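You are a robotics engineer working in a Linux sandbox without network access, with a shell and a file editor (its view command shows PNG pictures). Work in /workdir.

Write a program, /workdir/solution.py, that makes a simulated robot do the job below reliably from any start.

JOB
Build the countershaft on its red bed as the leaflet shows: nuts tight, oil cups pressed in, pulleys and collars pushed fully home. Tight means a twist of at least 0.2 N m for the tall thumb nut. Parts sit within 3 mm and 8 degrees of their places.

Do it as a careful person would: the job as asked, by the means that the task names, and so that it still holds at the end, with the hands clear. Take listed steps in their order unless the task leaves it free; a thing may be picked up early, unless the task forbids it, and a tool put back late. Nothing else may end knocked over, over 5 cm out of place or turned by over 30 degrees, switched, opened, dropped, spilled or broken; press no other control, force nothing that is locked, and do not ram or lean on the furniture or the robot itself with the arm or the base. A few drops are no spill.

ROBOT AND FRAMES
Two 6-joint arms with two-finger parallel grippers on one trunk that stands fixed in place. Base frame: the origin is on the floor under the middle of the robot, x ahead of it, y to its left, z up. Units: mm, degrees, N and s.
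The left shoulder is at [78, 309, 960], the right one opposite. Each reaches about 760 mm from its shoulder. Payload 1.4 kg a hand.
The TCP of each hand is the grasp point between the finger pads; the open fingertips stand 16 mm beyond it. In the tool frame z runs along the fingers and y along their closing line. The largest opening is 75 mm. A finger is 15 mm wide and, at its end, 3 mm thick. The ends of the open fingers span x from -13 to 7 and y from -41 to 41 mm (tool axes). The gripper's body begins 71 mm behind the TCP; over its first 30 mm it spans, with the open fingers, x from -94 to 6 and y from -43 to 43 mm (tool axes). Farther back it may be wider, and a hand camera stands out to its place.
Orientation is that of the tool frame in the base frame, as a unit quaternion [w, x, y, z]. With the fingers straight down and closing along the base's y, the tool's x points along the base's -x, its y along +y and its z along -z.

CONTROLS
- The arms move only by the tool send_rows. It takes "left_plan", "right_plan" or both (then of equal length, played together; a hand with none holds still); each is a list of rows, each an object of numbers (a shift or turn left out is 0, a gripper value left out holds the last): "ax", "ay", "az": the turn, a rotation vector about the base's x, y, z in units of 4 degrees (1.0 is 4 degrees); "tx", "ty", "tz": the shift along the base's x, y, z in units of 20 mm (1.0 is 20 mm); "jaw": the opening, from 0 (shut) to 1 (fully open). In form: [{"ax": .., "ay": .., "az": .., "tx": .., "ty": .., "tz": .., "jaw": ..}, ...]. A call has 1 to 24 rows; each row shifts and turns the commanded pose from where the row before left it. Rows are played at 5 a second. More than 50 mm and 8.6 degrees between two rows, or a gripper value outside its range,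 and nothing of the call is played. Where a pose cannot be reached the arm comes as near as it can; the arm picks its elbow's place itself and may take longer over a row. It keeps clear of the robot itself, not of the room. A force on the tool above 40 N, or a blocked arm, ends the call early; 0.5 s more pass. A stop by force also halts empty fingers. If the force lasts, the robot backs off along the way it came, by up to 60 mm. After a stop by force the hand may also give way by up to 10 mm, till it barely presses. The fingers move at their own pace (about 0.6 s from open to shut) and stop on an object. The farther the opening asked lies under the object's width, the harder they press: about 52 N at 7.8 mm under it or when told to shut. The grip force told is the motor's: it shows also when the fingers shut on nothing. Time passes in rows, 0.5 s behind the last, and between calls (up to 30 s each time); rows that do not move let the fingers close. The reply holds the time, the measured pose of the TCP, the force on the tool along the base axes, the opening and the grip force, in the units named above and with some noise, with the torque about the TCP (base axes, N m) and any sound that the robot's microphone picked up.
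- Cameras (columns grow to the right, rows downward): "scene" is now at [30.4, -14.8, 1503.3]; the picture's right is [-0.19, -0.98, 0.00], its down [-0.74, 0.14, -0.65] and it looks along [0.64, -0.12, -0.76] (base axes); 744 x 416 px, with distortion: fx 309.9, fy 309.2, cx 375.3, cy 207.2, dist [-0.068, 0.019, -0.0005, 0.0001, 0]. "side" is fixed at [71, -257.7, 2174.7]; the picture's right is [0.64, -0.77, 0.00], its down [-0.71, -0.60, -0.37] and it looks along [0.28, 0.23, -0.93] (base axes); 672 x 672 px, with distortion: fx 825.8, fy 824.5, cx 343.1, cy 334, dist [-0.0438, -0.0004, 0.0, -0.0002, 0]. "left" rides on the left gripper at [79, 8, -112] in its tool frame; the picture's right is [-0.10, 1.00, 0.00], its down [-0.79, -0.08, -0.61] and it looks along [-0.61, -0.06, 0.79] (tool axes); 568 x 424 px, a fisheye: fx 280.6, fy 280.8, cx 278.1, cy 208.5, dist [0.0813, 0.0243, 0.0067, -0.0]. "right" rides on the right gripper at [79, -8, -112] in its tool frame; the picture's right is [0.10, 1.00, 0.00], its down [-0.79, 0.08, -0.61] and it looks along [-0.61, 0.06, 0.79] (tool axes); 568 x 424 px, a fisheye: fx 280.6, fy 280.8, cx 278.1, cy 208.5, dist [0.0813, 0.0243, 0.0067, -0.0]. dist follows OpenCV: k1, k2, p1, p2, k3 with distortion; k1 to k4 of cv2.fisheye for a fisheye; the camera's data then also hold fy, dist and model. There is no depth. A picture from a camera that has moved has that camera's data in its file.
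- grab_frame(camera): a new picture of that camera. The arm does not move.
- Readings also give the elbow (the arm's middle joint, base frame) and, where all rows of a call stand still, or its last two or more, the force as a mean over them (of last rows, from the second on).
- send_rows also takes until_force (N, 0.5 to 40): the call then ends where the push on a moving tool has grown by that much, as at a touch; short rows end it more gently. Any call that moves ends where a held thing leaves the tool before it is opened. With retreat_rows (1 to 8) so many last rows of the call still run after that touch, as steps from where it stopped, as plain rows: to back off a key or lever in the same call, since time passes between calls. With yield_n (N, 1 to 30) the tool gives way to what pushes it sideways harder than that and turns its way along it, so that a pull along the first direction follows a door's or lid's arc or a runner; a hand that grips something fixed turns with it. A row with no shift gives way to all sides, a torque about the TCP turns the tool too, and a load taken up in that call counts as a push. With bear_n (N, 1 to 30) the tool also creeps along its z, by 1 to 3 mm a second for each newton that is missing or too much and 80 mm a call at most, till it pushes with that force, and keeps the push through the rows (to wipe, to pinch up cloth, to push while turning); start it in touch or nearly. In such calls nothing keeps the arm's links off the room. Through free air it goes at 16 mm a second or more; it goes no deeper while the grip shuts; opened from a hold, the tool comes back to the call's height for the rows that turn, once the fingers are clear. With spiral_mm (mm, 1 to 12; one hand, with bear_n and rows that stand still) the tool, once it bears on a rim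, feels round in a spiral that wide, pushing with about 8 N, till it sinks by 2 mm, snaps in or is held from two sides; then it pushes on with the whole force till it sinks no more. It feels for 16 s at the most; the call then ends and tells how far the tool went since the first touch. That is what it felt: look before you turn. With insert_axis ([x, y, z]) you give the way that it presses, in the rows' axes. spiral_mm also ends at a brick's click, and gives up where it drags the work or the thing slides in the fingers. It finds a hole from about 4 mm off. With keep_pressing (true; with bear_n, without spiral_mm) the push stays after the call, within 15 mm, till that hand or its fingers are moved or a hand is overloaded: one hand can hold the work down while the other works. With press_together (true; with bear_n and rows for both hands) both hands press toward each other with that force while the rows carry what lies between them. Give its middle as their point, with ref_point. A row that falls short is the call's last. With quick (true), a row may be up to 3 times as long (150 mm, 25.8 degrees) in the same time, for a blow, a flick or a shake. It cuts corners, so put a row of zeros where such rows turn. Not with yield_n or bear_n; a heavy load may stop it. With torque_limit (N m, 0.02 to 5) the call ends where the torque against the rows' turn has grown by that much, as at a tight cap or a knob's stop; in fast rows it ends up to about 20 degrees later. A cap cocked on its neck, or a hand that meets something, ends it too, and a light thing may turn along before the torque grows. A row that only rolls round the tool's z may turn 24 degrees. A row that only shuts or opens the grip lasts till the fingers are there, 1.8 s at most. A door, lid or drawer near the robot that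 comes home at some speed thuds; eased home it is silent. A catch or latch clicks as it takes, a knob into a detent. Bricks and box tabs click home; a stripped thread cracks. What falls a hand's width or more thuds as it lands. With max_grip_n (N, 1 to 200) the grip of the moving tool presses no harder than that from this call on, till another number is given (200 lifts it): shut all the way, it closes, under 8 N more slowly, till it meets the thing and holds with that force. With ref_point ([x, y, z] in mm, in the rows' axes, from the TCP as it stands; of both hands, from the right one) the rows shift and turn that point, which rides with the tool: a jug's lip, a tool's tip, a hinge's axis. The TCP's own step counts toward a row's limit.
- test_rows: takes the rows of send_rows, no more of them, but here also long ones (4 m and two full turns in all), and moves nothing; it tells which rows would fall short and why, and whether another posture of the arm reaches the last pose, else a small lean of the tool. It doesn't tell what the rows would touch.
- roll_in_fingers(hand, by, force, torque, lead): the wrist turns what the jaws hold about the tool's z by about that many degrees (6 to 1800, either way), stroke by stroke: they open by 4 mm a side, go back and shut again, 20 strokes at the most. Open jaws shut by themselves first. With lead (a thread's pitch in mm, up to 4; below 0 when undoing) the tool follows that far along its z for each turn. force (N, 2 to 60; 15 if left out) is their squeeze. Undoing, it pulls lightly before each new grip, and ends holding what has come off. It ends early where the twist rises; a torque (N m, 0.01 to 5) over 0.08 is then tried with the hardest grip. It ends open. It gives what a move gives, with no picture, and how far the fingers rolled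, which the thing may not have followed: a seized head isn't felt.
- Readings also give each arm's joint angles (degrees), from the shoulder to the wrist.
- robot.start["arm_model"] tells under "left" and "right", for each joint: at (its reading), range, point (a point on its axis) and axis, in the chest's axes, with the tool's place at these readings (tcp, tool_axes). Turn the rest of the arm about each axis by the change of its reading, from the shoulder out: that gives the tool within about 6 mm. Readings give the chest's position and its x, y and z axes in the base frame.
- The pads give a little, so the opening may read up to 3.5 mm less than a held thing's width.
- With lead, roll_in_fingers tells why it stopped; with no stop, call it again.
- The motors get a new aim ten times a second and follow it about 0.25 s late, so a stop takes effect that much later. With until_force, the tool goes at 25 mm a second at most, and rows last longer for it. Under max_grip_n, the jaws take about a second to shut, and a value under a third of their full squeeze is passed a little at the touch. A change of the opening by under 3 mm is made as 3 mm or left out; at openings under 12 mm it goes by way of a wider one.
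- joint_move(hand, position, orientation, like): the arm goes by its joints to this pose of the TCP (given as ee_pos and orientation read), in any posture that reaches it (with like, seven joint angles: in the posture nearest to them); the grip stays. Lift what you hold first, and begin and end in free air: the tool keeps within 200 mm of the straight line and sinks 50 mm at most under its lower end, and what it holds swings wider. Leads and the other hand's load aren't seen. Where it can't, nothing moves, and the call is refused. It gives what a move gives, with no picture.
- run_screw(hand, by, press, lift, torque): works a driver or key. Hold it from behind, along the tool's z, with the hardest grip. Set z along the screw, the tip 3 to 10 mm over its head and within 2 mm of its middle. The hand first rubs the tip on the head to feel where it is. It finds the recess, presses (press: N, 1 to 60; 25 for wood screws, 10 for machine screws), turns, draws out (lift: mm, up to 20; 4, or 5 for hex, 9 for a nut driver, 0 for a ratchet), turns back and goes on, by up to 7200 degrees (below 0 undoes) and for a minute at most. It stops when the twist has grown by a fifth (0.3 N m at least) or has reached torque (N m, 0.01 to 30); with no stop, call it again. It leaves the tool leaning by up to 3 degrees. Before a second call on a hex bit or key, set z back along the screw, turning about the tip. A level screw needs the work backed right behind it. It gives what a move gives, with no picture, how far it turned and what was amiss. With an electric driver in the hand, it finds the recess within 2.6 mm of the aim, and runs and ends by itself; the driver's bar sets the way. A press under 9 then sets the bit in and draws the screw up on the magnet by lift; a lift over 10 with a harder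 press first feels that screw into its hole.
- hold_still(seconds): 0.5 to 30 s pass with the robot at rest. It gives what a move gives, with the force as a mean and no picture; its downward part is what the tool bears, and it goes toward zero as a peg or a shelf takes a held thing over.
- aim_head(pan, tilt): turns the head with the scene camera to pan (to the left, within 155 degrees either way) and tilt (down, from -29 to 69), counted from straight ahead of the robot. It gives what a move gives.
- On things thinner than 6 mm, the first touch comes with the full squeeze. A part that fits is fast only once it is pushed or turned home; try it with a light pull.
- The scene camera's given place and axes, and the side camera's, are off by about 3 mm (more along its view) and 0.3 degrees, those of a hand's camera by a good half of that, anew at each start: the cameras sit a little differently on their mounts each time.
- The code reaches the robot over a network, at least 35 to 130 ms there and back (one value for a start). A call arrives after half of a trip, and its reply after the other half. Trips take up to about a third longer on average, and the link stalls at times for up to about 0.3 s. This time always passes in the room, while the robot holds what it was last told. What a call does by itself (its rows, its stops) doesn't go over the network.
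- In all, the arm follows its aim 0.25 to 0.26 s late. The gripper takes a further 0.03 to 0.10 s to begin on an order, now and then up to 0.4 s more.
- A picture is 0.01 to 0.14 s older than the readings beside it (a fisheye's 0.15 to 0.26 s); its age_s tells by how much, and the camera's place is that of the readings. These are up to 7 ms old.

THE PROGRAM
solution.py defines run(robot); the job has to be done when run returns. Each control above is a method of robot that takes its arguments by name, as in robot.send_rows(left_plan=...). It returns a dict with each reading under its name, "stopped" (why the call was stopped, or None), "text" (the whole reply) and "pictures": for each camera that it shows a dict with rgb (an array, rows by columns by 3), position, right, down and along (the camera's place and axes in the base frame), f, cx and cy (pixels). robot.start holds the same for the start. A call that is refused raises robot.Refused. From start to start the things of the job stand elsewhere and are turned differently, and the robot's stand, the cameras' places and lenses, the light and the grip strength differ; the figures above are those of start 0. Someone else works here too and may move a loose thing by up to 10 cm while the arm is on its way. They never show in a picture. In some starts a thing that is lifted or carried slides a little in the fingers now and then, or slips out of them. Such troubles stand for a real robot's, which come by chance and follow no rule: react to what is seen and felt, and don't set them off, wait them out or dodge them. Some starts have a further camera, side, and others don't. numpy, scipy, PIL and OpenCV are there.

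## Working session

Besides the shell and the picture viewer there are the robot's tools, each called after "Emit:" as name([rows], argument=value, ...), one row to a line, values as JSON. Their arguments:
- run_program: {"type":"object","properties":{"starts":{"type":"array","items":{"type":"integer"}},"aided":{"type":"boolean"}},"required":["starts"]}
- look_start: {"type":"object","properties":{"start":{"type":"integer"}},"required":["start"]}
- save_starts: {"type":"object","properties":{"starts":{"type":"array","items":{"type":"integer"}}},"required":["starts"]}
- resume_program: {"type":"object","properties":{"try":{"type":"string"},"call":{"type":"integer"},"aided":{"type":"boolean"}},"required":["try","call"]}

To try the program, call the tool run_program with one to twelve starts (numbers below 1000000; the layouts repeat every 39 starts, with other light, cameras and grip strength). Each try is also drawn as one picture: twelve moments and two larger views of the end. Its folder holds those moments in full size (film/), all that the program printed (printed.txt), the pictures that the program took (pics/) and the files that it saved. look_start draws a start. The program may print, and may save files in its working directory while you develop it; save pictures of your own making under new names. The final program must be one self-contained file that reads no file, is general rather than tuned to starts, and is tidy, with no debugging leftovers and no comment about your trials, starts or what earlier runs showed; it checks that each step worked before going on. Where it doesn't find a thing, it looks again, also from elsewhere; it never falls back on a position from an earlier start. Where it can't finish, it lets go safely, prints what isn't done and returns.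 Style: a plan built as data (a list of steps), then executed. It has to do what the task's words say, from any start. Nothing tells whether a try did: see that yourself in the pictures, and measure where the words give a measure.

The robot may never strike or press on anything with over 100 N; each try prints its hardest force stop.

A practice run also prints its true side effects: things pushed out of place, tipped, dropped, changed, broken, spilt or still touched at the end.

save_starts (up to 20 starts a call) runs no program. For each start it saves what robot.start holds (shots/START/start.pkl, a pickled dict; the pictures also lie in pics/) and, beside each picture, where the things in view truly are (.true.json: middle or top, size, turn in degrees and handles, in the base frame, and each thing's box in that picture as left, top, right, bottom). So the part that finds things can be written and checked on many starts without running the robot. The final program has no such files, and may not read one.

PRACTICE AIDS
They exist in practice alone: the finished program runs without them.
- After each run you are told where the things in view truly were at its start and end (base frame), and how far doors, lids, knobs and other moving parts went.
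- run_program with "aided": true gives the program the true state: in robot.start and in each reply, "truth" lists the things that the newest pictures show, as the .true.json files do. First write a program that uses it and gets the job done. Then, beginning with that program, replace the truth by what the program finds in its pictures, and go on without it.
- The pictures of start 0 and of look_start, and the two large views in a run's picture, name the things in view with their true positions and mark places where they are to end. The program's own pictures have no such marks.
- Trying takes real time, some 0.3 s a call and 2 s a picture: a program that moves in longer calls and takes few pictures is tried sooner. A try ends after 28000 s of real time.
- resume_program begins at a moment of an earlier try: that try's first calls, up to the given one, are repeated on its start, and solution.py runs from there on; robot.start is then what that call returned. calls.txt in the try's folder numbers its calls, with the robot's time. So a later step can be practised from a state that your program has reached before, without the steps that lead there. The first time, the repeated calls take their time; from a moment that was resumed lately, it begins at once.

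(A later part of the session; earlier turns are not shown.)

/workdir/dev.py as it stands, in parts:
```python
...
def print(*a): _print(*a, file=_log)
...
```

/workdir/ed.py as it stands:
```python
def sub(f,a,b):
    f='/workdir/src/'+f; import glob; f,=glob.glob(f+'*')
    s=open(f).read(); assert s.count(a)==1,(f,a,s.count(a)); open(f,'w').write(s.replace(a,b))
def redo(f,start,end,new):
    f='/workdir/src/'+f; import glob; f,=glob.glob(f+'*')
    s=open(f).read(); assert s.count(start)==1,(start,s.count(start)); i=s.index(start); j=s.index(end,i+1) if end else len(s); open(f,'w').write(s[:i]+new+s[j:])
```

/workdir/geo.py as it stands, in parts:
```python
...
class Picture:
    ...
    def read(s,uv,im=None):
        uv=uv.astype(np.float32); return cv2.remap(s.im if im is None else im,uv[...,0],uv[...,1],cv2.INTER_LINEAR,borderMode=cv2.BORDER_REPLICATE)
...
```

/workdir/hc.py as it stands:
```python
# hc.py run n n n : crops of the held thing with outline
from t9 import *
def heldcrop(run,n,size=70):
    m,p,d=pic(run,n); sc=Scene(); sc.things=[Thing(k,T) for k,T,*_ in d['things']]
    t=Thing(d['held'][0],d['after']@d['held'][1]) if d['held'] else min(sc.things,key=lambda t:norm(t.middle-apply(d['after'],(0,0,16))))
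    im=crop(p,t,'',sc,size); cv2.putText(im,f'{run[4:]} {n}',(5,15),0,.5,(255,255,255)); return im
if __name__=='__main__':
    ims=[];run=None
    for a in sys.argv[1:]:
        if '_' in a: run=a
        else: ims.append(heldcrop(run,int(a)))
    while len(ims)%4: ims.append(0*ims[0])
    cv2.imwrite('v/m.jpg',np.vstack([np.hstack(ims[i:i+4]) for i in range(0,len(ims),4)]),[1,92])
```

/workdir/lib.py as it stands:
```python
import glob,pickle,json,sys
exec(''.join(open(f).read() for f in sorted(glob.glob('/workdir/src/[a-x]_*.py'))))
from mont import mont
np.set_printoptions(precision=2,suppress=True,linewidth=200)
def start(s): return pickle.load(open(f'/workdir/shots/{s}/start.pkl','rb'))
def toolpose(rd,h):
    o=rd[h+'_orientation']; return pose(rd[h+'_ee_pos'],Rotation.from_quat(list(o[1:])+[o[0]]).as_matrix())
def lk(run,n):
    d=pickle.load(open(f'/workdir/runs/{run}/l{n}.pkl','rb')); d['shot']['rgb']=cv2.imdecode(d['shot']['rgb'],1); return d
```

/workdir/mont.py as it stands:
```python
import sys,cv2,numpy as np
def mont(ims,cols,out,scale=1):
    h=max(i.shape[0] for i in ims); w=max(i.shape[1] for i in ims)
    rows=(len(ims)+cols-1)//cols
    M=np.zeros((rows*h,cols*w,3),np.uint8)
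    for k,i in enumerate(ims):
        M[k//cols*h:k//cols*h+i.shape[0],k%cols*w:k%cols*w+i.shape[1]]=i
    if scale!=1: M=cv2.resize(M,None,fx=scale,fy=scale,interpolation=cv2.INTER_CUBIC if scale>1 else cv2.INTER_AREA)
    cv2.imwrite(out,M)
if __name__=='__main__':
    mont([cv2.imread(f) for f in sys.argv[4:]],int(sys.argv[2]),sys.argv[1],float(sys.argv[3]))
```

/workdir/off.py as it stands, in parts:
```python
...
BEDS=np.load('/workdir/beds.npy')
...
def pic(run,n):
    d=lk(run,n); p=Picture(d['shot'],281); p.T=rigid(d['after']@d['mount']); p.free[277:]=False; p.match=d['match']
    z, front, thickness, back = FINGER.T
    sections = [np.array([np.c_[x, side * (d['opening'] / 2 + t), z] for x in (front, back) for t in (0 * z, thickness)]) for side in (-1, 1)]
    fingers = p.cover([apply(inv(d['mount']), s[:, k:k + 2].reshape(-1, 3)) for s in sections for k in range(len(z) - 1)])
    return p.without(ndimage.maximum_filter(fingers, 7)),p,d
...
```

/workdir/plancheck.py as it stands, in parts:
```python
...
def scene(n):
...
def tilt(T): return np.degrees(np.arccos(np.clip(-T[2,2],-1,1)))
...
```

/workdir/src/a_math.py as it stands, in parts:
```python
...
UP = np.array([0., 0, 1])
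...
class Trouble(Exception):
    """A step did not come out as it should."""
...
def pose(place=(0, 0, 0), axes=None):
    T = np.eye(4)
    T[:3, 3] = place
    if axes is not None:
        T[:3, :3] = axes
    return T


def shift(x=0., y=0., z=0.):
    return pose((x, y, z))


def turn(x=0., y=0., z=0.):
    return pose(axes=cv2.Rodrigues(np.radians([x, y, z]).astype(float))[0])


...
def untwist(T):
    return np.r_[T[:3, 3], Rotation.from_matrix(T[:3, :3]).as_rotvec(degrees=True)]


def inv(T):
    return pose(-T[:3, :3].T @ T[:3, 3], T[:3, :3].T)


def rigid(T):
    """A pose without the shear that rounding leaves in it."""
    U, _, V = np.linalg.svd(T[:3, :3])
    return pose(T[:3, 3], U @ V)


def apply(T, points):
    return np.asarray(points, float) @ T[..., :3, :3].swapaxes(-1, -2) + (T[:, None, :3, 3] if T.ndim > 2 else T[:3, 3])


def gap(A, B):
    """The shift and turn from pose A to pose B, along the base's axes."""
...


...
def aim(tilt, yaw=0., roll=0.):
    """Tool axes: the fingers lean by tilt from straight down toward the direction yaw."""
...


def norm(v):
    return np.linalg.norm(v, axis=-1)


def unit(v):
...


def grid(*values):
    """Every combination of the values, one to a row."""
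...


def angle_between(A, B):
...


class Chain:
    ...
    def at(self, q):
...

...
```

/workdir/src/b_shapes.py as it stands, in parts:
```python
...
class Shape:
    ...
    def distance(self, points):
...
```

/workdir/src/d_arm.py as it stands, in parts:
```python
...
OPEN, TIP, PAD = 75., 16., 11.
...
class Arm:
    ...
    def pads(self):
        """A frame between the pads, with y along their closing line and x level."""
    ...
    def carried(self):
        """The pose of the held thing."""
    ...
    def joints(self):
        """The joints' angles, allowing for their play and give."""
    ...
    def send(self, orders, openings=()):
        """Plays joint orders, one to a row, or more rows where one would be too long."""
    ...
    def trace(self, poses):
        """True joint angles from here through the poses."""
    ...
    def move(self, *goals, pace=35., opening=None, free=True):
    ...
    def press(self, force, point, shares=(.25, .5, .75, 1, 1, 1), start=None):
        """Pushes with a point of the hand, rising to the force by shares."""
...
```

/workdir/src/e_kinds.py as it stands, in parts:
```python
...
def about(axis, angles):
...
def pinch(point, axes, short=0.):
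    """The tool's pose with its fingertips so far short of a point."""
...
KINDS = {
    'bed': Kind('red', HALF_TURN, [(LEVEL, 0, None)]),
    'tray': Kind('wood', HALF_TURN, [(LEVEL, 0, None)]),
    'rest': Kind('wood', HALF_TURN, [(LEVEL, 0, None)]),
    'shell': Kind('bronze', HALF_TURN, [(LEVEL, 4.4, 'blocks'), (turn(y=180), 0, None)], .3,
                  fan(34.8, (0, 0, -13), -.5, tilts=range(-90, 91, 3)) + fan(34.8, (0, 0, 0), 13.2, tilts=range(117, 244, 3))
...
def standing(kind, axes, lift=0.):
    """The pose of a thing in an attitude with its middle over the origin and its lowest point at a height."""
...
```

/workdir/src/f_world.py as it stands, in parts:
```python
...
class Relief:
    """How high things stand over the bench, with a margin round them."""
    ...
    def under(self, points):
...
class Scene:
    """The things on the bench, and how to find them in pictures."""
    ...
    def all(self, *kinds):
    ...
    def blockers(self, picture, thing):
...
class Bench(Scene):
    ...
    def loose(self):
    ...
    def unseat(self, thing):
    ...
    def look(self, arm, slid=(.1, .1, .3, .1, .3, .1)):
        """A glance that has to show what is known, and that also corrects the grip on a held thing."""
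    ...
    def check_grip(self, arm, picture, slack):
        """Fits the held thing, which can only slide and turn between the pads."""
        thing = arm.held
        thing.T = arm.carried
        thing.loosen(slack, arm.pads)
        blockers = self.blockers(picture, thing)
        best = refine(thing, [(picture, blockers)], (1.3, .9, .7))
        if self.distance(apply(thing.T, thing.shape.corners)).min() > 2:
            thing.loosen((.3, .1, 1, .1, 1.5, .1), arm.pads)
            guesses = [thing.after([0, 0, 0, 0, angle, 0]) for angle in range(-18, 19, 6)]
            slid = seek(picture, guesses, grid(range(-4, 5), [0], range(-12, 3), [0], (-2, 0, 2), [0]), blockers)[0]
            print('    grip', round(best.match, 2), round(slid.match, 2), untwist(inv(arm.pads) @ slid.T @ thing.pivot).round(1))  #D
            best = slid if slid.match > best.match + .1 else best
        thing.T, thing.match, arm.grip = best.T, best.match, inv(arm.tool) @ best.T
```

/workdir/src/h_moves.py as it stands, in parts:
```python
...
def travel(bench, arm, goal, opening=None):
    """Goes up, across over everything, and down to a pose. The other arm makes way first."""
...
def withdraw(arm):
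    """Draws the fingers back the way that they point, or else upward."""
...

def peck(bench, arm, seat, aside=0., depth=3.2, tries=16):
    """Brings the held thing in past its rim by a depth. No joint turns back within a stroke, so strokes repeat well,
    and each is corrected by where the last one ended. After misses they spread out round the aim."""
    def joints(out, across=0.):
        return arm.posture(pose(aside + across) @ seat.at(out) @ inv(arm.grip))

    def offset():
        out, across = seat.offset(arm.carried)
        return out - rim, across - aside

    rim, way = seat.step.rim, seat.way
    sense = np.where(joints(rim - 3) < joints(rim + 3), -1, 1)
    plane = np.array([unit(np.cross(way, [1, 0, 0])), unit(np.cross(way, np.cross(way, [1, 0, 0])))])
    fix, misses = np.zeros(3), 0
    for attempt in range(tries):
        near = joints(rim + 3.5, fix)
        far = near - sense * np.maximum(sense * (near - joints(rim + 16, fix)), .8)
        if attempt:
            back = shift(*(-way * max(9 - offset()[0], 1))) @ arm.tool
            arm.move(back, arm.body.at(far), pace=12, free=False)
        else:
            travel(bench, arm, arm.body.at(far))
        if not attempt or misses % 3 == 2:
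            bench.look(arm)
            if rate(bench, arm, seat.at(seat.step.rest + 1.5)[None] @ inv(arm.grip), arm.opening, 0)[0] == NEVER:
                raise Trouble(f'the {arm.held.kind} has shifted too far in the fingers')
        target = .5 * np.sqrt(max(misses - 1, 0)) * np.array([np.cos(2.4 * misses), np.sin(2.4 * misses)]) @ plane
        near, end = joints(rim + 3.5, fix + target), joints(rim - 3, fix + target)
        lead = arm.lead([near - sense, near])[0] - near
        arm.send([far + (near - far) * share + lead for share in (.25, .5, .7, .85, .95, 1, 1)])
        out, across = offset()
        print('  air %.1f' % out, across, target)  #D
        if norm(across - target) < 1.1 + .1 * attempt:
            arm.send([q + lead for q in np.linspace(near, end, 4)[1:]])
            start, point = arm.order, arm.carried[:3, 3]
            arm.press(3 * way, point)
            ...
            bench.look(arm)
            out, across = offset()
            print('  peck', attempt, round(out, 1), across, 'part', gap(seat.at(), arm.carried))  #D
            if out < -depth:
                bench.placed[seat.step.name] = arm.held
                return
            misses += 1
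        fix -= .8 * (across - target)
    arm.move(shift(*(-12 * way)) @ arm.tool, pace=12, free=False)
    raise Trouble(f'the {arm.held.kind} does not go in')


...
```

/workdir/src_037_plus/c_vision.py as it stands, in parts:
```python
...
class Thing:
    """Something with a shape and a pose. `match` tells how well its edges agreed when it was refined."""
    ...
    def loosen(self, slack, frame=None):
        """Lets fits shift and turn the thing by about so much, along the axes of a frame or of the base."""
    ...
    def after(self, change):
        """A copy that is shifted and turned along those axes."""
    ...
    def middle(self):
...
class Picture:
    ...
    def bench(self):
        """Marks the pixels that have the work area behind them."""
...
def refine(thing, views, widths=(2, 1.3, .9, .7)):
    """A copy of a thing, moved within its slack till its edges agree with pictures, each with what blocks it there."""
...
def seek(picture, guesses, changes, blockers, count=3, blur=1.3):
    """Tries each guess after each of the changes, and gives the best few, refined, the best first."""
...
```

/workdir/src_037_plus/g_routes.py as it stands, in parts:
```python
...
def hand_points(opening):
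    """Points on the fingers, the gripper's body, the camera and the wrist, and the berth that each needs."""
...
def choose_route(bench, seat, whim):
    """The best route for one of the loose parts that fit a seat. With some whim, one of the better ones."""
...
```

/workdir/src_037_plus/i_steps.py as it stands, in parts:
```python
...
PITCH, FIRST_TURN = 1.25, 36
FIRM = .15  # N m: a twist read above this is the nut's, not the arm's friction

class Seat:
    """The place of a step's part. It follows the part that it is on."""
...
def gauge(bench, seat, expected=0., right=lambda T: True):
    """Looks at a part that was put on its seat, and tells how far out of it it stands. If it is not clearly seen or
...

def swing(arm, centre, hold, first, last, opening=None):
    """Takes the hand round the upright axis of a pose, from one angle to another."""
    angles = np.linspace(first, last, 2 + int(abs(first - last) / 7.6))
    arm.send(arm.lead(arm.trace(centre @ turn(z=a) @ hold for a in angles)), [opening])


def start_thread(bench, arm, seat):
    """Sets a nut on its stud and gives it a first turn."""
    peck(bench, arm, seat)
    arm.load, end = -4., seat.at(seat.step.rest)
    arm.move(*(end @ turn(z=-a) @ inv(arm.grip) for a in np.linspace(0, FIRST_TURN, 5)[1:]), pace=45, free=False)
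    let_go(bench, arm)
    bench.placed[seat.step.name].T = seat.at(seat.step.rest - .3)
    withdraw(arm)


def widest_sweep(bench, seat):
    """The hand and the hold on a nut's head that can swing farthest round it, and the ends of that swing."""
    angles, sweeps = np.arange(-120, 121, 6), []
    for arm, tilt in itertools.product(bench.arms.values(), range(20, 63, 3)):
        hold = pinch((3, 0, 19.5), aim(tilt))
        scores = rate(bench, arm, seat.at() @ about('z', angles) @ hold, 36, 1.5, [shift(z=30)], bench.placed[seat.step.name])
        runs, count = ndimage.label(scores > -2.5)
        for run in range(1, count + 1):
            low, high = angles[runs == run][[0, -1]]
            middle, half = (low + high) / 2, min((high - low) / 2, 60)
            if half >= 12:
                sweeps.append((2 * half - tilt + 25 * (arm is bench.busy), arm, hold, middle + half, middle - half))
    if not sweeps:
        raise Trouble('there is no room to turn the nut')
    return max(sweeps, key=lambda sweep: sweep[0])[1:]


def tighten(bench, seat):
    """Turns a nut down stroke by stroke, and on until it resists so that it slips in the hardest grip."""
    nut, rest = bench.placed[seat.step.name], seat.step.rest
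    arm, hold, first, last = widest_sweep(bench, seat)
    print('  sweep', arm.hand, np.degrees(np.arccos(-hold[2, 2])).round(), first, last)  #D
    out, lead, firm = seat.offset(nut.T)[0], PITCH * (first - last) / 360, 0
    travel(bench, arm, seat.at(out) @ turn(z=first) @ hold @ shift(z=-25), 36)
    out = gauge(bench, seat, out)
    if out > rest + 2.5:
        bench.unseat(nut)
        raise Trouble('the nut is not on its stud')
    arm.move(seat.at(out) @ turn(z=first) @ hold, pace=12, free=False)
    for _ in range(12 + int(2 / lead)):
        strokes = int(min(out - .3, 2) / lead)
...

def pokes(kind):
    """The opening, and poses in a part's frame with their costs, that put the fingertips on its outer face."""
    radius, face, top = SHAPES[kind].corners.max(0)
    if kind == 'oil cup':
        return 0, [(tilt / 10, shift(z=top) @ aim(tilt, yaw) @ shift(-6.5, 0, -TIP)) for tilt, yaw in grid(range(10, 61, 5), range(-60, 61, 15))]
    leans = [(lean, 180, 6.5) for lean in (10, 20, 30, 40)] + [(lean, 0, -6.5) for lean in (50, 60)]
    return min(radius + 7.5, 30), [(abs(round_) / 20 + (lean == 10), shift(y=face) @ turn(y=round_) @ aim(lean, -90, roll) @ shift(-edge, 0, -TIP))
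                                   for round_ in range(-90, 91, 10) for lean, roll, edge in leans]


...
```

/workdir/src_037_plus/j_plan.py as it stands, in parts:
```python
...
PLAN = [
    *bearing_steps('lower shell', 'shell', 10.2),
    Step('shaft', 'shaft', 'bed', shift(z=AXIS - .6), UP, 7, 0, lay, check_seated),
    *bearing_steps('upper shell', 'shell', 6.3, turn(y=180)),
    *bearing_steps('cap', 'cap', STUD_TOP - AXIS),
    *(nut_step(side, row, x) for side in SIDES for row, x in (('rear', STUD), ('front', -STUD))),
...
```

```bash
cd /workdir; cat > t31.py <<'E'
from off import *
import re
for s in (0,5,7,11,30):
  run=f'037_start{s}'; L=open(f'runs/{run}/log.txt').read().split('\n'); p=False
  for i,l in enumerate(L):
    if l.startswith('=='):
        p='oil cup' in l; g0=None
        if p: print(s,l[:20])
    m=re.match(r'  look (\d+)',l)
    if p and m:
        n=int(m[1]); _,P,d=pic(run,n)
        if not d['held']: continue
        if g0 is None: g0=d['held'][1]
        sc=Scene(); sc.things=[Thing(k,T) for k,T,*_ in d['things']]
        tool=rigid(d['after']); level=unit(np.cross(tool[:3,1],UP)); pads=pose(apply(tool,(0,0,PAD)),np.c_[level,tool[:3,1],np.cross(level,tool[:3,1])])
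        t=Thing('oil cup',tool@g0); t.loosen((.3,.4,.5,2,4,.1),pads); bl=sc.blockers(P,t)
        f=seek(P,[t.after([0,0,0,a,b,0]) for a in (-3,0,3) for b in (-6,0,6)],np.zeros((1,6)),bl)[0]
        cap=min(sc.all('cap'),key=lambda c:norm(c.middle-f.middle))
        pk=[x for x in L[i:i+4] if 'peck' in x]
        print('  ',n,'%.2f'%f.match,untwist(inv(pads)@f.T@t.pivot).round(1)[:5],'tip',(inv(cap.T)@f.T)[:3,3].round(1),'was',(inv(cap.T)@tool@d['held'][1])[:2,3].round(1))
E
python3 t31.py | sed 's/ \+/ /g'
```

```text
0 == left oil cup left
 132 0.63 [ 0.1 0. -0.2 1.2 0.7] tip [ 21.6 221.4 -24.5] was [ 21.5 221. ]
 133 0.60 [ 0.1 -0. -0.1 0.6 -0.8] tip [ 4.1 5.4 51.1] was [3.8 5.6]
 134 0.46 [-0. 0.1 -0. 1.4 -0.7] tip [ 0.8 -0. 20.7] was [ 0.4 -0.3]
0 == right oil cup rig
 139 0.58 [-0.1 -0. -0. -0.4 0.2] tip [ 35.7 -167.7 -25.2] was [ 35.7 -167.5]
 140 0.55 [-0.1 0. 0. 0.3 0.3] tip [ 4.8 -3.9 47.2] was [ 4.9 -4. ]
 141 0.49 [ 0.1 -0.2 0.2 -0.8 -1.1] tip [ 1.6 0.8 20.5] was [1.1 0.9]
5 == left oil cup left
 165 0.49 [-0. 0. 0.1 -0.4 3.3] tip [-131.1 147.4 -26.9] was [-130.1 148. ]
 166 0.52 [ 0.1 -0.1 -0.2 -0.3 -4.6] tip [-1.9 8.1 47.8] was [-3.8 7.8]
 167 0.46 [ 0.1 -0.1 0.8 1.3 6.2] tip [-1.8 -0.1 21.3] was [ 0.2 -0. ]
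5 == right oil cup rig
 172 0.62 [-0.2 0. 0.3 -2.1 -0.7] tip [ 110.4 -177. -24.8] was [ 109.7 -177.1]
 173 0.55 [-0.1 0.2 0.5 -2.5 -0.3] tip [ 6.4 -2.1 50.3] was [ 5.9 -1.9]
 174 0.53 [ 0. 0.3 0.2 -1.8 7. ] tip [ 3.3 0.2 25.1] was [3.1 2.9]
 175 0.53 [ 0. 0.4 0.4 -0.2 6.1] tip [ 2.1 1. 25.1] was [2.6 3.4]
 176 0.53 [-0. 0.4 0.8 -1. 0.7] tip [ 3.7 -4.1 47.6] was [ 3.6 -3.6]
 177 0.53 [-0.1 0.5 0.7 -0.2 1.2] tip [ 7.3 -1.6 53.5] was [ 7.5 -0.9]
 178 0.49 [ 0. 0.5 0.4 -0. 6.8] tip [ 1.8 -0.9 25.1] was [2. 1.6]
 179 0.50 [ 0. 0.4 0.3 -0.3 7. ] tip [ 0.3 -2.1 25. ] was [0.3 0.5]
 180 0.48 [ 0.1 0.4 0.4 -0.3 7.6] tip [ 0.9 0.6 25. ] was [0.9 3.3]
 181 0.51 [ 0. 0.5 0.2 -0.8 7.6] tip [ 4.6 -7.4 40.4] was [ 4.5 -4.7]
 182 0.51 [-0.1 0.4 0.8 -0.5 -0.3] tip [ 7. -1.2 50.6] was [ 6.8 -1.2]
 183 0.47 [ 0. 0.5 0.3 -0.4 8.5] tip [ 2.7 -1. 24.9] was [2.7 2. ]
 184 0.47 [-0.1 0.5 0.8 -0.3 -0.4] tip [-0.1 2.8 25.3] was [-0.1 2.8]
 185 0.48 [ 0. 0.5 0.6 -0.1 7.3] tip [ 2.5 0.8 25.1] was [2.6 3.4]
 186 0.45 [-0.1 0.5 0.5 0.5 1.4] tip [ 3.4 -4.5 40.2] was [ 3.7 -3.9]
 187 0.46 [0. 0.4 0.6 0.4 2.4] tip [ 1.5 0.9 25.1] was [1.6 1.8]
 188 0.47 [ 0. 0.5 0.8 -0. 1.1] tip [-0.6 2.5 25.3] was [-0.6 2.8]
 189 0.54 [-0.1 0.5 0.9 -0.2 1.3] tip [ 112.5 -178.4 -38.6] was [ 112.5 -177.9]
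5 == right oil cup rig
 195 0.65 [-0.1 0.1 0.1 -1.1 -0.6] tip [ 112.2 -177.4 -23.8] was [ 111.9 -177.5]
 196 0.61 [-0.1 0.1 0.2 -1.8 1.3] tip [ 5.7 -4.2 45.5] was [ 5.3 -3.3]
 197 0.52 [-0.1 0.2 0.3 -1.3 0.9] tip [ 2.5 1.6 25.8] was [2.2 2.3]
 198 0.54 [ 0. 0.2 -0.4 -1.7 7.2] tip [ 1.8 -1.1 25.4] was [1.5 1.7]
 199 0.58 [-0.2 0.2 0.2 -1.9 1.8] tip [ 5.7 -4.3 42.6] was [ 5.2 -3.3]
 200 0.59 [-0.1 0.2 0.3 -1.4 1. ] tip [ 4.7 -3.1 46.4] was [ 4.4 -2.5]
 201 0.48 [-0. 0.2 0.4 -0.7 -0.2] tip [ 1.8 2.1 25.9] was [1.7 2.1]
 202 0.54 [ 0. 0.2 0.3 -1. 0.8] tip [ 1.6 1.6 25.8] was [1.4 2. ]
 203 0.49 [-0. 0.2 0.3 -0.7 2.7] tip [-0.1 0.4 25.8] was [-0.2 1.5]
 204 0.55 [-0.1 0.2 0.2 -1.6 1.7] tip [ 4.1 -2.5 43.1] was [ 3.7 -1.8]
 205 0.48 [-0.1 0.2 0.1 -0.8 4.2] tip [ 1.4 -0.9 25.7] was [1.2 0.7]
 206 0.49 [ 0. 0.3 0.4 -0.6 0.5] tip [-0.5 3.4 20.3] was [-0.5 3.5]
7 == left oil cup left
7 == left oil cup left
 127 0.68 [0. 0.1 0.7 2.2 1.1] tip [-103. 190.7 -24.1] was [-102.9 189.7]
 128 0.62 [ 0.1 -0. 0.6 1.8 1. ] tip [-2. 9.7 46. ] was [-1.8 9.4]
 129 0.58 [ 0.1 -0.3 1.1 -1.1 7.8] tip [-1.8 -1.3 21.4] was [ 1.1 -1. ]
7 == right oil cup rig
 134 0.65 [-0.1 0. -0.1 -1.2 0.8] tip [ 69.9 -168.9 -23.7] was [ 70.1 -168.4]
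 135 0.53 [-0. 0.1 0. -0.8 0.3] tip [ 4.9 -3.3 45.8] was [ 4.9 -3.2]
 136 0.49 [-0. 0.2 0.1 -0.4 0.6] tip [ 2. 1. 20.4] was [2.1 0.8]
11 == left oil cup left
 121 0.67 [ 0. -0.1 0. -1.7 -0.4] tip [ 19.5 166.9 -25.3] was [ 19.6 167.6]
 122 0.65 [-0. -0.2 0.2 -1.8 -1.2] tip [ 4.3 4.9 49.1] was [4. 5.4]
 123 0.59 [ 0.1 -0.1 0.2 -1.5 -0.7] tip [ 1.1 -0.5 20.4] was [ 0.9 -0.2]
11 == right oil cup rig
 128 0.53 [-0. 0. 0.1 -0.9 -0.6] tip [ 19. -222.4 -24. ] was [ 18.8 -222.2]
 129 0.51 [-0.1 0. 0.2 -0.6 -0.3] tip [ 5.3 -6.2 48.1] was [ 5.2 -6.1]
 130 0.51 [-0. 0.2 0.3 -1.4 0.5] tip [ 0.9 1.8 26. ] was [1. 2.1]
 131 0.52 [-0.1 0.1 0.2 -1.2 1.7] tip [ 0.9 -0.7 26. ] was [ 1.5 -0.3]
 132 0.46 [-0.1 0.2 0.1 -0.6 2.6] tip [-0.4 -4.5 42.6] was [ 0.4 -4.3]
 133 0.51 [-0.1 0.2 0.3 -0.7 2.1] tip [ 0.1 -0.4 26. ] was [ 0.8 -0.2]
 134 0.49 [-0. 0.2 0.3 -1.6 3.2] tip [-0.7 0.4 26. ] was [0.1 1. ]
 135 0.47 [-0. 0.2 0.2 -1.5 3.1] tip [ 1.4 2.6 26. ] was [2.2 3.2]
 136 0.50 [-0.1 0.2 0.1 -0.5 3.4] tip [-0.3 -8.2 42.4] was [ 0.6 -7.8]
 137 0.48 [-0.1 0.2 0.2 -1. 2.8] tip [ 0.5 -0.5 26. ] was [ 1.1 -0.1]
 138 0.52 [ 0. 0.3 0.2 -1.5 3.7] tip [-0.3 1.3 26. ] was [0.4 2. ]
 139 0.50 [-0. 0.2 0.5 -1.2 1. ] tip [ 2.3 0.3 20.6] was [2.1 0.7]
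30 == left oil cup left
 140 0.65 [ 0. -0.1 0. -0.5 -1.3] tip [ 48.5 158.9 -27.1] was [ 48.3 159.3]
 141 0.69 [-0. -0.1 0.1 -1.3 -1.4] tip [ 2.4 5.2 46.8] was [2.5 5.6]
 142 0.68 [ 0. -0. 0.1 -0.5 -1. ] tip [ 0.4 -0.6 20.7] was [ 0.4 -0.4]
30 == right oil cup rig
 147 0.55 [ 0. 0.3 -0.2 3.9 -5.5] tip [ -5.2 -225.3 -23.7] was [ -7.1 -226.9]
 148 0.64 [0.1 0.5 0.1 1.9 4.9] tip [ 1.9 -5.9 44.4] was [ 3.6 -7. ]
 149 0.48 [-0. 0.4 0.2 1.8 2.9] tip [-0.4 1. 25.8] was [0.6 0.2]
 150 0.47 [-0. 0.4 0.1 0.9 4.7] tip [-0.3 1.6 25.7] was [1.3 1.1]
 151 0.60 [0.1 0.5 0.1 1.3 5.1] tip [ 0.3 -6.6 44.1] was [ 2. -7.2]
 152 0.58 [0.1 0.4 1.3 2. 7. ] tip [ 0. 0.5 21.5] was [ 2.3 -0.2]
```

```bash
cd /workdir; python3 hc.py 037_start5 172 173 174 179 196 203 204 206
```

```text
(no output)
```

View /workdir/v/m.jpg

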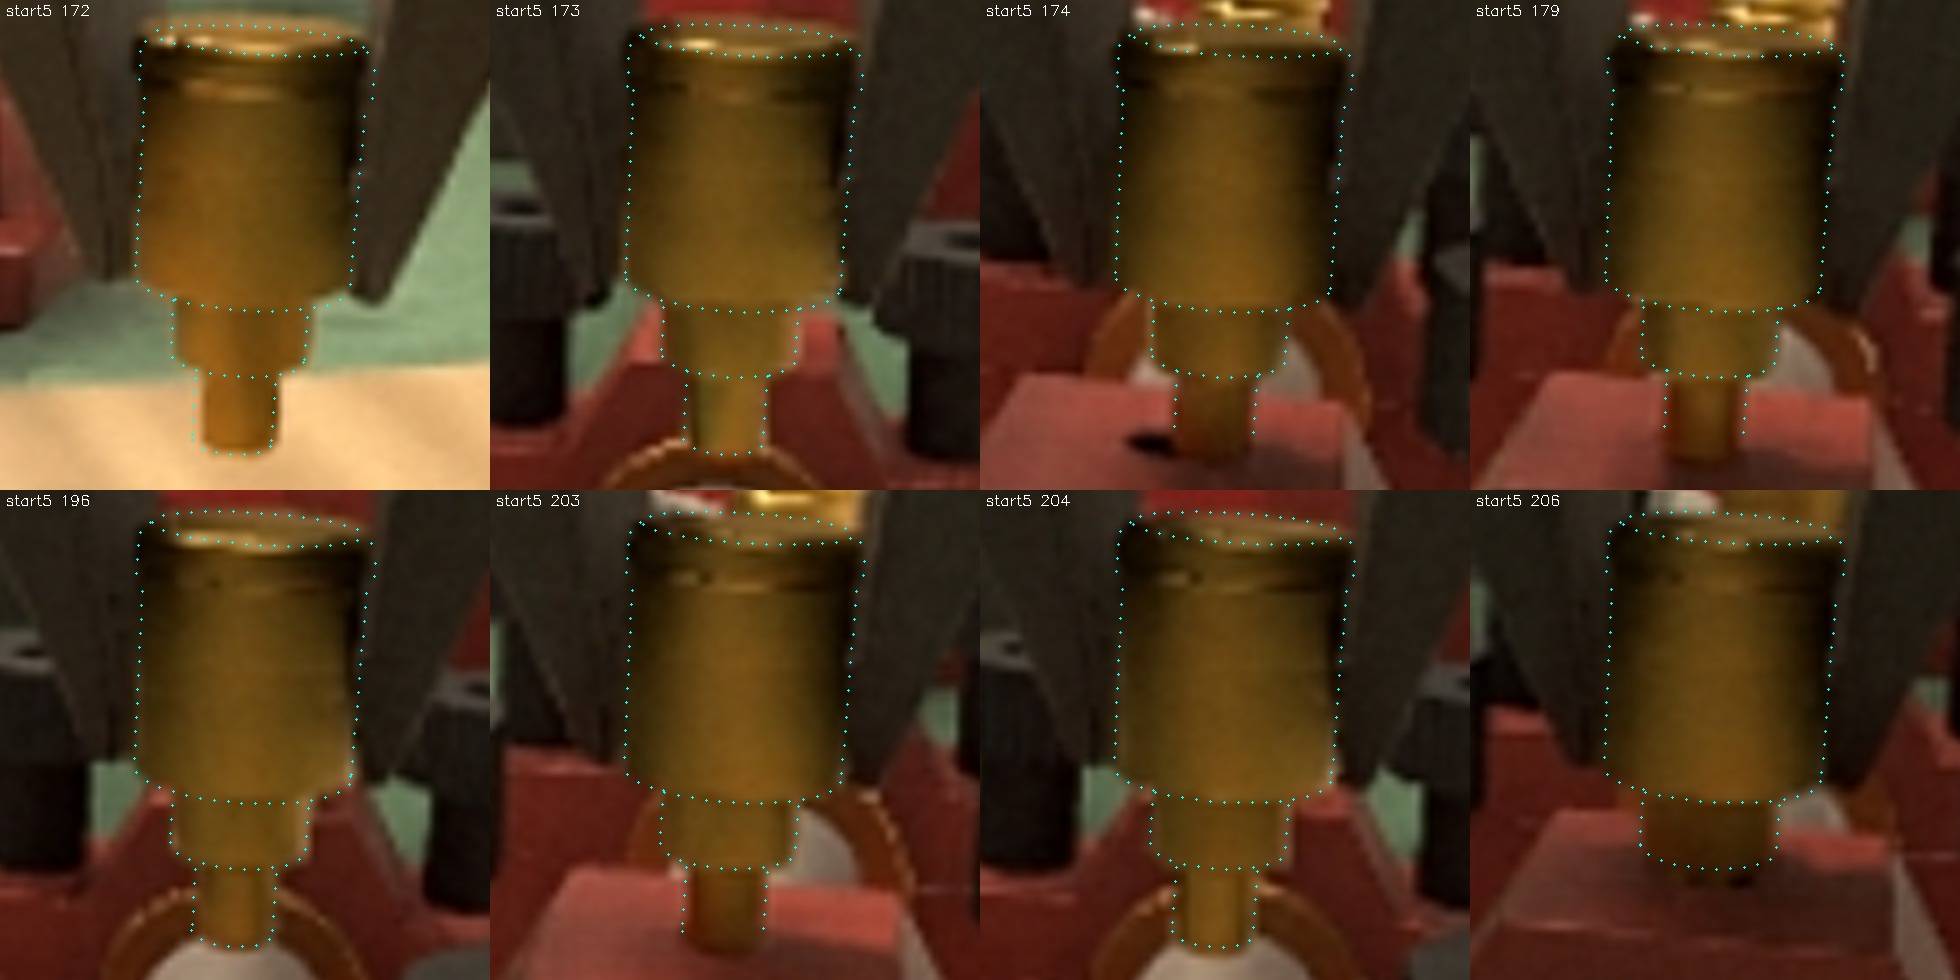

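```bash
cd /workdir; python3 - <<'E'
from ed import *
sub('f','''        """Fits the held thing, which can only slide and turn between the pads."""
        thing = arm.held
        thing.T = arm.carried
        thing.loosen(slack, arm.pads)
        blockers = self.blockers(picture, thing)
        best = refine(thing, [(picture, blockers)], (1.3, .9, .7))
''','''        """Fits the held thing, which can only slide and turn between the pads. An oil cup can also rock."""
        thing, rocks = arm.held, arm.held.kind == 'oil cup'
        thing.T = arm.carried
        thing.loosen((.2, .3, .4, 1.5, 2.5, .1) if rocks else slack, arm.pads)
        blockers = self.blockers(picture, thing)
        best = refine(thing, [(picture, blockers)], (2, 1.3, .9, .7)[not rocks:])
''')
redo('h','''        near, end = joints(rim + 3.5, fix + target)''','''    arm.move(shift(*(-12 * way))''','''        near = joints(rim + 4, fix + target)
        lead = arm.lead([near - sense, near])[0] - near
        arm.send([far + (near - far) * share + lead for share in (.25, .5, .7, .85, .95, 1, 1)])
        out, across = offset()
        print('  air %.1f' % out, across, target)  #D
        if norm(across - target) < 1.1 + .1 * attempt:
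            arm.send([q + lead for q in np.linspace(near, joints(rim + 4 - out - depth / 2, fix + target), 4)[1:]])
            start, point = arm.order, arm.carried[:3, 3]
            arm.press(force * way, point)
            if offset()[0] > -depth - .8:
                arm.press(force * way, point, (1.3, 1.6, 2, 2, 1), start)
            bench.look(arm)
            out, touch = offset()
            print('  peck', attempt, round(out, 1), touch, 'part', gap(seat.at(), arm.carried))  #D
            if out < -depth:
                bench.placed[seat.step.name] = arm.held
                return
            across, misses = (across + touch) / 2, misses + 1
        fix -= .8 * (across - target)
''')
sub('h','near = joints(rim + 3.5, fix)','near = joints(rim + 4, fix)')
sub('h','depth=3.2, tries=16)','depth=3.2, force=3., tries=16)')
sub('i','''    peck(bench, arm, seat)
    start, snaps''','''    peck(bench, arm, seat, force=2)
    start, snaps''')
sub('i',"FIRM = .15  # N m: a twist read above this is the nut's, not the arm's friction","FIRM, FIRM_READINGS = .24, 6  # N m: the twist of a tight nut, with the arm's own friction on top")
redo('i','def swing(','def start_thread','''def swing(arm, centre, hold, first, last, opening=None):
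    """Sets the fingers, and takes the hand round the upright axis of a pose, from one angle to another."""
    angles = np.linspace(first, last, 2 + int(abs(first - last) / 7.6))
    orders = arm.lead(arm.trace(centre @ turn(z=a) @ hold for a in angles))
    arm.send([arm.eased] * 2 * (opening is not None) + orders, [None, opening])


def straddle(arm, goal, fix):
    """Comes down round a nut's head, anew if the arm stops too far off. Corrects the aim's fix; gives the height missed."""
    for attempt in range(8):
        if attempt:
            arm.move(shift(z=12) @ goal, pace=12, free=False)
        arm.move(pose(fix) @ goal, pace=6, free=False)
        miss = gap(goal, arm.tool)[:3]
        print('    straddle', miss, fix)  #D
        fix -= .4 * miss.clip(-5, 5)
        if np.abs(miss).max() < 2.5 + .2 * attempt:
            return miss[2]
    raise Trouble('the fingers do not come round the nut')


''')
sub('i','hold = pinch((3, 0, 19.5), aim(tilt))','hold = pinch((3, 0, 18 + tilt / 8), aim(tilt))')
redo('i','''    out, lead, firm = seat.offset''','''def pokes''','''    out, lead, fix, firm = seat.offset(nut.T)[0], PITCH * (first - last) / 360, np.zeros(3), 0
    travel(bench, arm, seat.at(out + 12) @ turn(z=first) @ hold, 36)
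    for _ in range(16 + int(2 / lead)):
        out = gauge(bench, seat, out)
        if out > rest + 2.5:
            bench.unseat(nut)
            raise Trouble('the nut is not on its stud')
        strokes = int(min(out - .3, 2) / lead)
        for _ in range(max(strokes, 1)):
            level = max(out - 2, 0)
            level += straddle(arm, seat.at(level) @ turn(z=first) @ hold, fix)
            arm.load = -2. * (out > rest - 1.5)
            for a, b in itertools.pairwise(np.linspace(first, last, 2 + int((first - last) / 18) * (strokes < 1))):
                swing(arm, seat.at(level), hold, a, b, 0 if a == first else None)
                firm += strokes < 1 and arm.reply[arm.hand + '_torque'][2] > FIRM
                print('   twist', arm.reply[arm.hand + '_torque'], arm.opening)  #D
            out, arm.load = max(out - lead, 0), 0.
            swing(arm, seat.at(level + 12), hold, last, first, 36)
        nut.T = seat.at(out)
        if firm >= FIRM_READINGS:
            break
    withdraw(arm)
    if gauge(bench, seat) > 1 or firm < FIRM_READINGS:
        raise Trouble('the nut is not tight')


''')
E
cat plancheck.py
```

```text
from off import *
import time,builtins
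def scene(n):
    b=Bench(Fake(n)); b.robot.clock=0; x,y,w=BEDS[n]
    bed=b.placed['bed']=Thing('bed',shift(x,y,740)@turn(z=w),STILL)
    t=[t for t in truth_of(n) if 'stepped' in t['name']][0]; S=lambda z:shift(*t['centre'][:2],z)@turn(z=t['yaw']+90)
    b.things=[bed,Thing('shaft',S(773.9),STILL),Thing('rest',S(740),STILL),Thing('tray',shift(570,280,740),STILL),Thing('tray',shift(570,-220,740),STILL)]
    for k,*p in TRAYL:
        kind=k.replace('lower ','').replace('upper ',''); T=shift(*p)@turn(y=180*('upper' in k)); b.things.append(Thing(kind,T,STILL))
        h=KINDS[kind].kit['upper' in k][2]
        if h: b.holders.append(Thing(h,shift(*p[:2],751.5)))
    return b
def tilt(T): return np.degrees(np.arccos(np.clip(-T[2,2],-1,1)))
def place(b,step,r):
    r.thing.T=Seat(b,step).at(); b.placed[step.name]=r.thing; b.busy=r.arm
if __name__=='__main__':
  for n in [int(x) for x in sys.argv[1:]] or [0,1,5,18,22,25]:
    b=scene(n); out=[]; t0=time.time()
    for step in PLAN:
        seat=Seat(b,step)
        for _ in range(3):
            r=choose_route(b,seat,0); E=seat.at()@r.hold.T; P=r.start@r.hold.T
            o='%s %s%s %.0f t%d/%d%s'%(step.kind[:3],r.arm.hand[0],'*' if (r.thing.middle[1]-30)*r.arm.side<-60 else '',r.score,tilt(P),tilt(E),'^' if E[2,0]>.1 else '')
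            if r.stop is None: break
            out.append(o+' STOP %s'%r.stop[:3,3].round()); r.thing.T=r.stop
        place(b,step,r)
        if step.kind=='nut': a,h,f,l=widest_sweep(b,seat); o+=' sw%s%d/%d'%(a.hand[0],tilt(h),f-l)
        if step.put in (slide_on,set_cup):
            op,pk=pokes(step.kind); c,p=map(np.array,zip(*pk)); o+=' pk%.1f'%max((rate(b,a,seat.at()@p,op,1,[pose(-20*seat.way)],r.thing)-c).max() for a in b.arms.values())
        out.append(o)
    print(n,BEDS[n],'%.0fs'%(time.time()-t0),' | '.join(out))
```

```bash
cd /workdir; cat > t32.py <<'E'
from plancheck import *
for n in np.argsort(BEDS[:,2])[::3]:
    b=scene(n); out=[]
    for step in PLAN[:11]:
        seat=Seat(b,step); t=[t for t in b.loose() if t.kind==step.kind][0]; t.T=seat.at(); b.placed[step.name]=t; b.busy=b.arms['left' if 'left' in step.name else 'right']
        if step.kind=='nut':
            a,h,f,l=widest_sweep(b,seat); P=seat.at()@about('z',np.linspace(f,l,20))@h; pts,berth=hand_points(24)
            d=b.distance(apply(P,pts),t)
            pts,berth=hand_points(36); d2=b.distance(apply(shift(z=12)@P,pts),t); d3=b.distance(apply(P[:1],pts),t)
            out.append('%s t%d %d..%d c%.1f/%.1f/%.1f J3 %d'%(a.hand[0],tilt(h),f,l,d.min(),d2.min(),d3.min(),a.body.angles(P)[:,2].min()))
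    print(n,BEDS[n],' | '.join(out))
E
python3 t32.py
```

```text
18 [640.  45. -32.] l t58 48..-24 c8.5/15.0/6.1 J3 40 | l t61 72..-42 c6.7/15.0/6.0 J3 41 | r t56 102..12 c6.3/15.0/6.0 J3 39 | r t58 120..6 c6.3/15.0/6.0 J3 41
22 [634.  41. -19.] l t58 42..-42 c8.9/15.0/6.8 J3 42 | l t56 60..-60 c7.8/15.0/6.0 J3 39 | r t58 90..0 c6.3/15.0/6.0 J3 43 | r t61 108..-12 c6.3/15.0/6.0 J3 40
32 [617.   5. -14.] l t58 36..-54 c7.8/15.0/7.5 J3 42 | l t50 48..-66 c7.2/15.0/6.8 J3 43 | r t58 90..-18 c6.3/15.0/6.0 J3 38 | r t44 96..-18 c5.4/15.0/5.0 J3 41
31 [599.  59.  -8.] l t52 42..-66 c6.7/15.0/6.3 J3 38 | l t32 48..-72 c6.4/15.0/6.7 J3 40 | r t56 84..-12 c6.3/15.0/6.0 J3 39 | r t50 96..-18 c6.3/15.0/6.0 J3 43
34 [588.   4.  -5.] l t56 36..-72 c6.7/15.0/7.5 J3 42 | l t34 36..-78 c5.8/15.0/8.3 J3 43 | r t61 90..-30 c6.3/15.0/6.0 J3 39 | r t38 90..-30 c5.4/15.0/5.0 J3 43
14 [588.   6.  -3.] l t58 36..-78 c6.7/15.0/7.5 J3 41 | l t38 36..-84 c5.8/15.0/9.2 J3 43 | r t56 84..-30 c6.3/15.0/6.0 J3 38 | r t38 90..-30 c5.4/15.0/5.0 J3 45
8 [620.  14.  -1.] l t58 30..-72 c6.7/15.0/8.8 J3 38 | l t50 36..-84 c6.7/15.0/9.4 J3 41 | r t58 72..-24 c6.7/15.0/6.0 J3 38 | r t50 84..-30 c6.7/15.0/6.0 J3 44
11 [598.  58.   0.] l t58 42..-78 c6.7/15.0/6.8 J3 43 | l t32 39..-81 c5.8/15.0/8.3 J3 46 | r t61 78..-18 c6.7/15.0/6.0 J3 42 | r t56 90..-30 c6.3/15.0/6.0 J3 42
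6 [634.  42.   5.] l t61 30..-78 c6.7/15.0/9.1 J3 39 | l t44 30..-84 c5.8/15.0/10.4 J3 41 | r t61 60..-18 c7.2/15.0/6.0 J3 40 | r t58 78..-30 c6.7/15.0/6.0 J3 41
2 [620.  20.   6.] l t56 24..-78 c6.7/15.0/9.8 J3 42 | l t44 30..-90 c5.4/15.0/10.4 J3 41 | r t61 66..-30 c6.7/15.0/6.0 J3 37 | r t52 78..-36 c6.7/15.0/6.0 J3 41
26 [606.  48.   8.] l t52 30..-84 c6.3/15.0/8.8 J3 41 | l t32 30..-90 c5.4/15.0/9.5 J3 42 | r t61 66..-24 c6.7/15.0/6.0 J3 40 | r t52 78..-36 c6.7/15.0/6.0 J3 42
28 [614.  16.  10.] l t61 24..-90 c6.3/15.0/10.0 J3 38 | l t44 24..-96 c5.4/15.0/12.2 J3 43 | r t58 60..-30 c7.2/15.0/6.0 J3 39 | r t50 72..-42 c7.2/15.0/6.0 J3 40
37 [639.  15.  16.] l t56 12..-84 c6.3/15.0/11.8 J3 40 | l t52 18..-102 c6.3/15.0/13.8 J3 39 | r t61 42..-30 c8.9/15.0/6.8 J3 40 | r t61 66..-48 c7.2/15.0/6.0 J3 38
```

```bash
cd /workdir; python3 - <<'E'
from ed import *
sub('i','18 + tilt / 8','17.3 + tilt / 8')
E
cat > mc.py <<'E'
from plancheck import *
import lib
rng=np.random.default_rng(int(sys.argv[1])); N=int(sys.argv[2]); only=sys.argv[3:] 
SRC={0:(465,212),1:(465,-152),3:(530,212),4:(530,-152),5:(615,212),6:(615,-152),7:(465,280),8:(530,280),9:(465,-220),10:(530,-220),11:(615,280),12:(615,-220),13:(465,348),14:(551,348),15:(499,-288),16:(636,348),17:(600,-288),2:(480,30)}
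def state(n,k):
    b=scene(n)
    for j,step in enumerate(PLAN[:k+1]):
        t=min((t for t in b.loose() if t.kind==step.kind),key=lambda t:norm(t.middle[:2]-SRC[j]))
        if j<k: t.T=Seat(b,step).at(); b.placed[step.name]=t
    return b,t,Seat(b,step)
def drop(b,t,seat):
    rel=Relief([x for x in b.things+b.holders if x is not t]); a=t.middle; e=seat.at(seat.step.rim+15)[:3,3]
    r=rng.integers(len(KINDS[t.kind].rests))
    while 1:
        p=a+rng.random()*(e-a)+rng.normal(0,30,3); p[2]=rel.under(p)
        T=shift(*p)@turn(z=rng.uniform(0,360))@standing(t.kind,KINDS[t.kind].rests[r][0])
        C=apply(T,t.shape.corners); C=np.vstack([C,(C+C.mean(0))/2]); C[:,2]=np.maximum(C[:,2],p[2]+2)
        if p[2]<757 and p[0]>400 and b.distance(C,t).min()>.5 and np.ptp(rel.under(p+grid((-6,6),(-6,6),[0])))<1: return r,T
if __name__=='__main__':
  for i in range(N):
    n=rng.integers(39); k=rng.choice([k for k in range(18) if not only or PLAN[k].kind.split()[-1] in only]); b,t,seat=state(n,k); r,t.T=drop(b,t,seat); T0=t.T; t0=time.time(); o=[]
    try:
        for _ in range(4):
            R=choose_route(b,seat,0); o.append('%s%.0f'%(R.arm.hand[0],R.score))
            if R.stop is None: break
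            kind=KINDS[t.kind]; c=apply(R.stop,t.shape.centre); z=apply(R.stop,t.shape.corners)[:,2].min()
            opts=[(angle_between(y@tip@ax@kind.twins,R.stop).min(),y@standing(t.kind,ax)) for ax,tips in kind.rests for tip in tips for y in about('z',range(-90,270,45))]
            R.thing.T=shift(*c[:2],z)@min(opts,key=lambda x:x[0])[1]
        if R.thing is not t:
            b.things.remove(R.thing); b.things=[x for x in b.things if x is t or x.kind!=t.kind or x in b.placed.values()]; R=choose_route(b,seat,0); o=['%s%.0f'%(R.arm.hand[0],R.score)+'+'*(R.stop is not None)]
        res='ok'
    except Trouble as e: res='FAIL'
    builtins.print(res,t.kind.split()[-1],r,'k',k,'n',n,apply(T0,t.shape.centre).round(),'bedframe',apply(inv(b.placed['bed'].T)@T0,t.shape.centre).round()[:2],*o,'%.0fs'%(time.time()-t0),flush=True)
    if res=='FAIL': pickle.dump((n,k,T0),open(f'/workdir/v/fail_{sys.argv[1]}_{i}.pkl','wb'))
E
export OMP_NUM_THREADS=1; (timeout 550 python3 mc.py 1 150 > v/mc1.txt 2>&1 &  timeout 550 python3 mc.py 2 150 > v/mc2.txt 2>&1; wait); cat v/mc[12].txt | awk '{k=$2" "$3; n[k]++; if($1=="FAIL")f[k]++} END{for(k in n)print k, f[k]+0"/"n[k]}' | sort; tail -3 v/mc1.txt
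```

```text
cap 0 3/9
cap 1 7/7
cap 2 5/5
collar 0 6/31
cup 0 3/6
cup 1 1/8
cup 2 3/13
nut 0 0/17
nut 1 1/19
nut 2 0/17
pulley 0 1/22
shaft 0 11/18
shell 0 11/18
shell 1 2/20
shell 2 11/16
spacer 0 1/15
ok collar 0 k 17 n 3 [ 648. -243.  758.] bedframe [  16. -255.] r-22 0s
ok cup 2 k 11 n 2 [586. 238. 767.] bedframe [-11. 220.] l-29+ 14s
ok nut 0 k 9 n 14 [ 490. -205.  764.] bedframe [ -87. -216.] r-18+ 15s
```

```bash
cd /workdir; grep -l "left the tool\|left the fingers" runs/0[23]*/log.txt | while read f; do echo -n "$f: "; grep -h "^[a-z].*\(left the tool\|left the fingers\|no longer\|shifted\)" $f | sed 's/: stopped in row/ r/; s/the commanded.*//; s/the held thing left the tool//' | tr '\n' '|'; echo; done; ls -d runs/0[23]*/log.txt | wc -l; grep -h FAIL v/mc[12].txt | grep -v "cap [12]" | sort | sed 's/FAIL//; s/ \+/ /g; s/\.//g; s/bedframe//; s/ [0-9]*s$//' | paste - - 
```

```text
runs/021_start0/log.txt: the right arm was stopped r 4 (right hand): ; |
runs/022_start0/log.txt: 
runs/028_start2/log.txt: 
runs/028_start25/log.txt: 
runs/029_start25/log.txt: 
runs/030_start1/log.txt: left rear nut r 4 (left hand): ; |left oil cup: the oil cup has shifted too far in the fingers|
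runs/037_start18/log.txt: right rear nut r 6 (right hand): ; |right rear nut r 9 (right hand): ; |right rear nut: the nut is no longer where it was|right rear nut: the nut is no longer where it was|
runs/037_start25/log.txt: left upper shell r 4 (left hand): ; |
47
 cap 0 k 5 n 14 [585 254 764]  [-16 248] r-11	 cap 0 k 5 n 19 [684 210 764]  [ 30 165]
 cap 0 k 5 n 26 [587 201 764]  [ 2 154] r-9	 collar 0 k 16 n 14 [690 132 746]  [ 95 131] r-55 l-22
 collar 0 k 16 n 18 [659 301 758]  [-120 227]	 collar 0 k 16 n 18 [696 184 758]  [-26 148]
 collar 0 k 16 n 5 [658 296 758]  [-102 236]	 collar 0 k 16 n 5 [668 274 758]  [-82 222]
 collar 0 k 17 n 25 [ 675 -146 758]  [ -49 -180]	 cup 0 k 11 n 19 [645 242 760]  [-12 192] r-50 l-39 l-17
 cup 0 k 12 n 10 [ 619 -125 760]  [ -12 -141]	 cup 0 k 12 n 22 [586 -85 749]  [ -5 -135]
 cup 1 k 11 n 32 [666 194 760]  [ 2 196] r-10	 cup 2 k 11 n 2 [622 146 755]  [ 15 125] r-8
 cup 2 k 11 n 25 [611 165 755]  [ 46 123] r-8	 cup 2 k 11 n 36 [645 162 755]  [-11 153] r-10
 nut 1 k 7 n 22 [614 161 751]  [-58 107] l-7	 pulley 0 k 14 n 5 [616 242 761]  [-112 168]
 shaft 0 k 2 n 11 [576 68 768]  [-22 10]	 shaft 0 k 2 n 11 [583 68 768]  [-15 10]
 shaft 0 k 2 n 15 [589 37 768]  [-31 -25]	 shaft 0 k 2 n 16 [585 22 768]  [-44 -23]
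 shaft 0 k 2 n 2 [616 30 768]  [-3 10]	 shaft 0 k 2 n 20 [615 -0 768]  [-13 3]
 shaft 0 k 2 n 22 [629 23 768]  [ 1 -18]	 shaft 0 k 2 n 23 [603 -6 768]  [ -8 -12]
 shaft 0 k 2 n 31 [607 64 768]  [7 6]	 shaft 0 k 2 n 38 [579 -9 768]  [-35 -14]
 shaft 0 k 2 n 9 [612 -10 768]  [-12 -16]	 shell 0 k 0 n 18 [677 154 749]  [-27 112] l-12
 shell 0 k 1 n 23 [467 -93 749]  [-153 -82] r-37 r-14	 shell 0 k 3 n 16 [530 140 749]  [-64 106] r-11
 shell 0 k 3 n 24 [578 184 760]  [-68 159] l-15	 shell 0 k 3 n 8 [555 151 749]  [-68 136] r-12
 shell 0 k 4 n 13 [ 525 -178 760]  [ -67 -220]	 shell 0 k 4 n 32 [ 543 -163 760]  [ -32 -181]
 shell 0 k 4 n 35 [ 548 -132 760]  [ -98 -143]	 shell 0 k 4 n 36 [ 532 -123 760]  [ -47 -151]
 shell 0 k 4 n 7 [543 -90 749]  [ -46 -127]	 shell 0 k 4 n 9 [ 537 -130 760]  [ -85 -136]
 shell 1 k 0 n 1 [579 132 749]  [-16 120] r-9	 shell 1 k 1 n 9 [647 -2 764]  [23 -7] r-38 r-14
 shell 2 k 0 n 13 [622 149 757]  [ 24 108] r-11	 shell 2 k 0 n 19 [570 189 769]  [-81 130] l-12
 shell 2 k 1 n 12 [503 -93 757]  [-125 -135] l-55 l-42 r-17	 shell 2 k 1 n 19 [599 36 773]  [-33 -19] l-48 l-17
 shell 2 k 3 n 1 [537 223 769]  [-22 219] r-9	 shell 2 k 3 n 11 [528 187 769]  [-70 129] r-14
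 shell 2 k 3 n 16 [514 216 769]  [-59 183] r-11	 shell 2 k 3 n 37 [548 199 769]  [-37 202] r-9
 shell 2 k 4 n 30 [571 -91 757]  [ -42 -149]	 shell 2 k 4 n 35 [ 499 -137 769]  [-148 -144]
 shell 2 k 4 n 6 [563 -78 757]  [ -81 -113]	 spacer 0 k 13 n 5 [558 228 756]  [-156 128]
```

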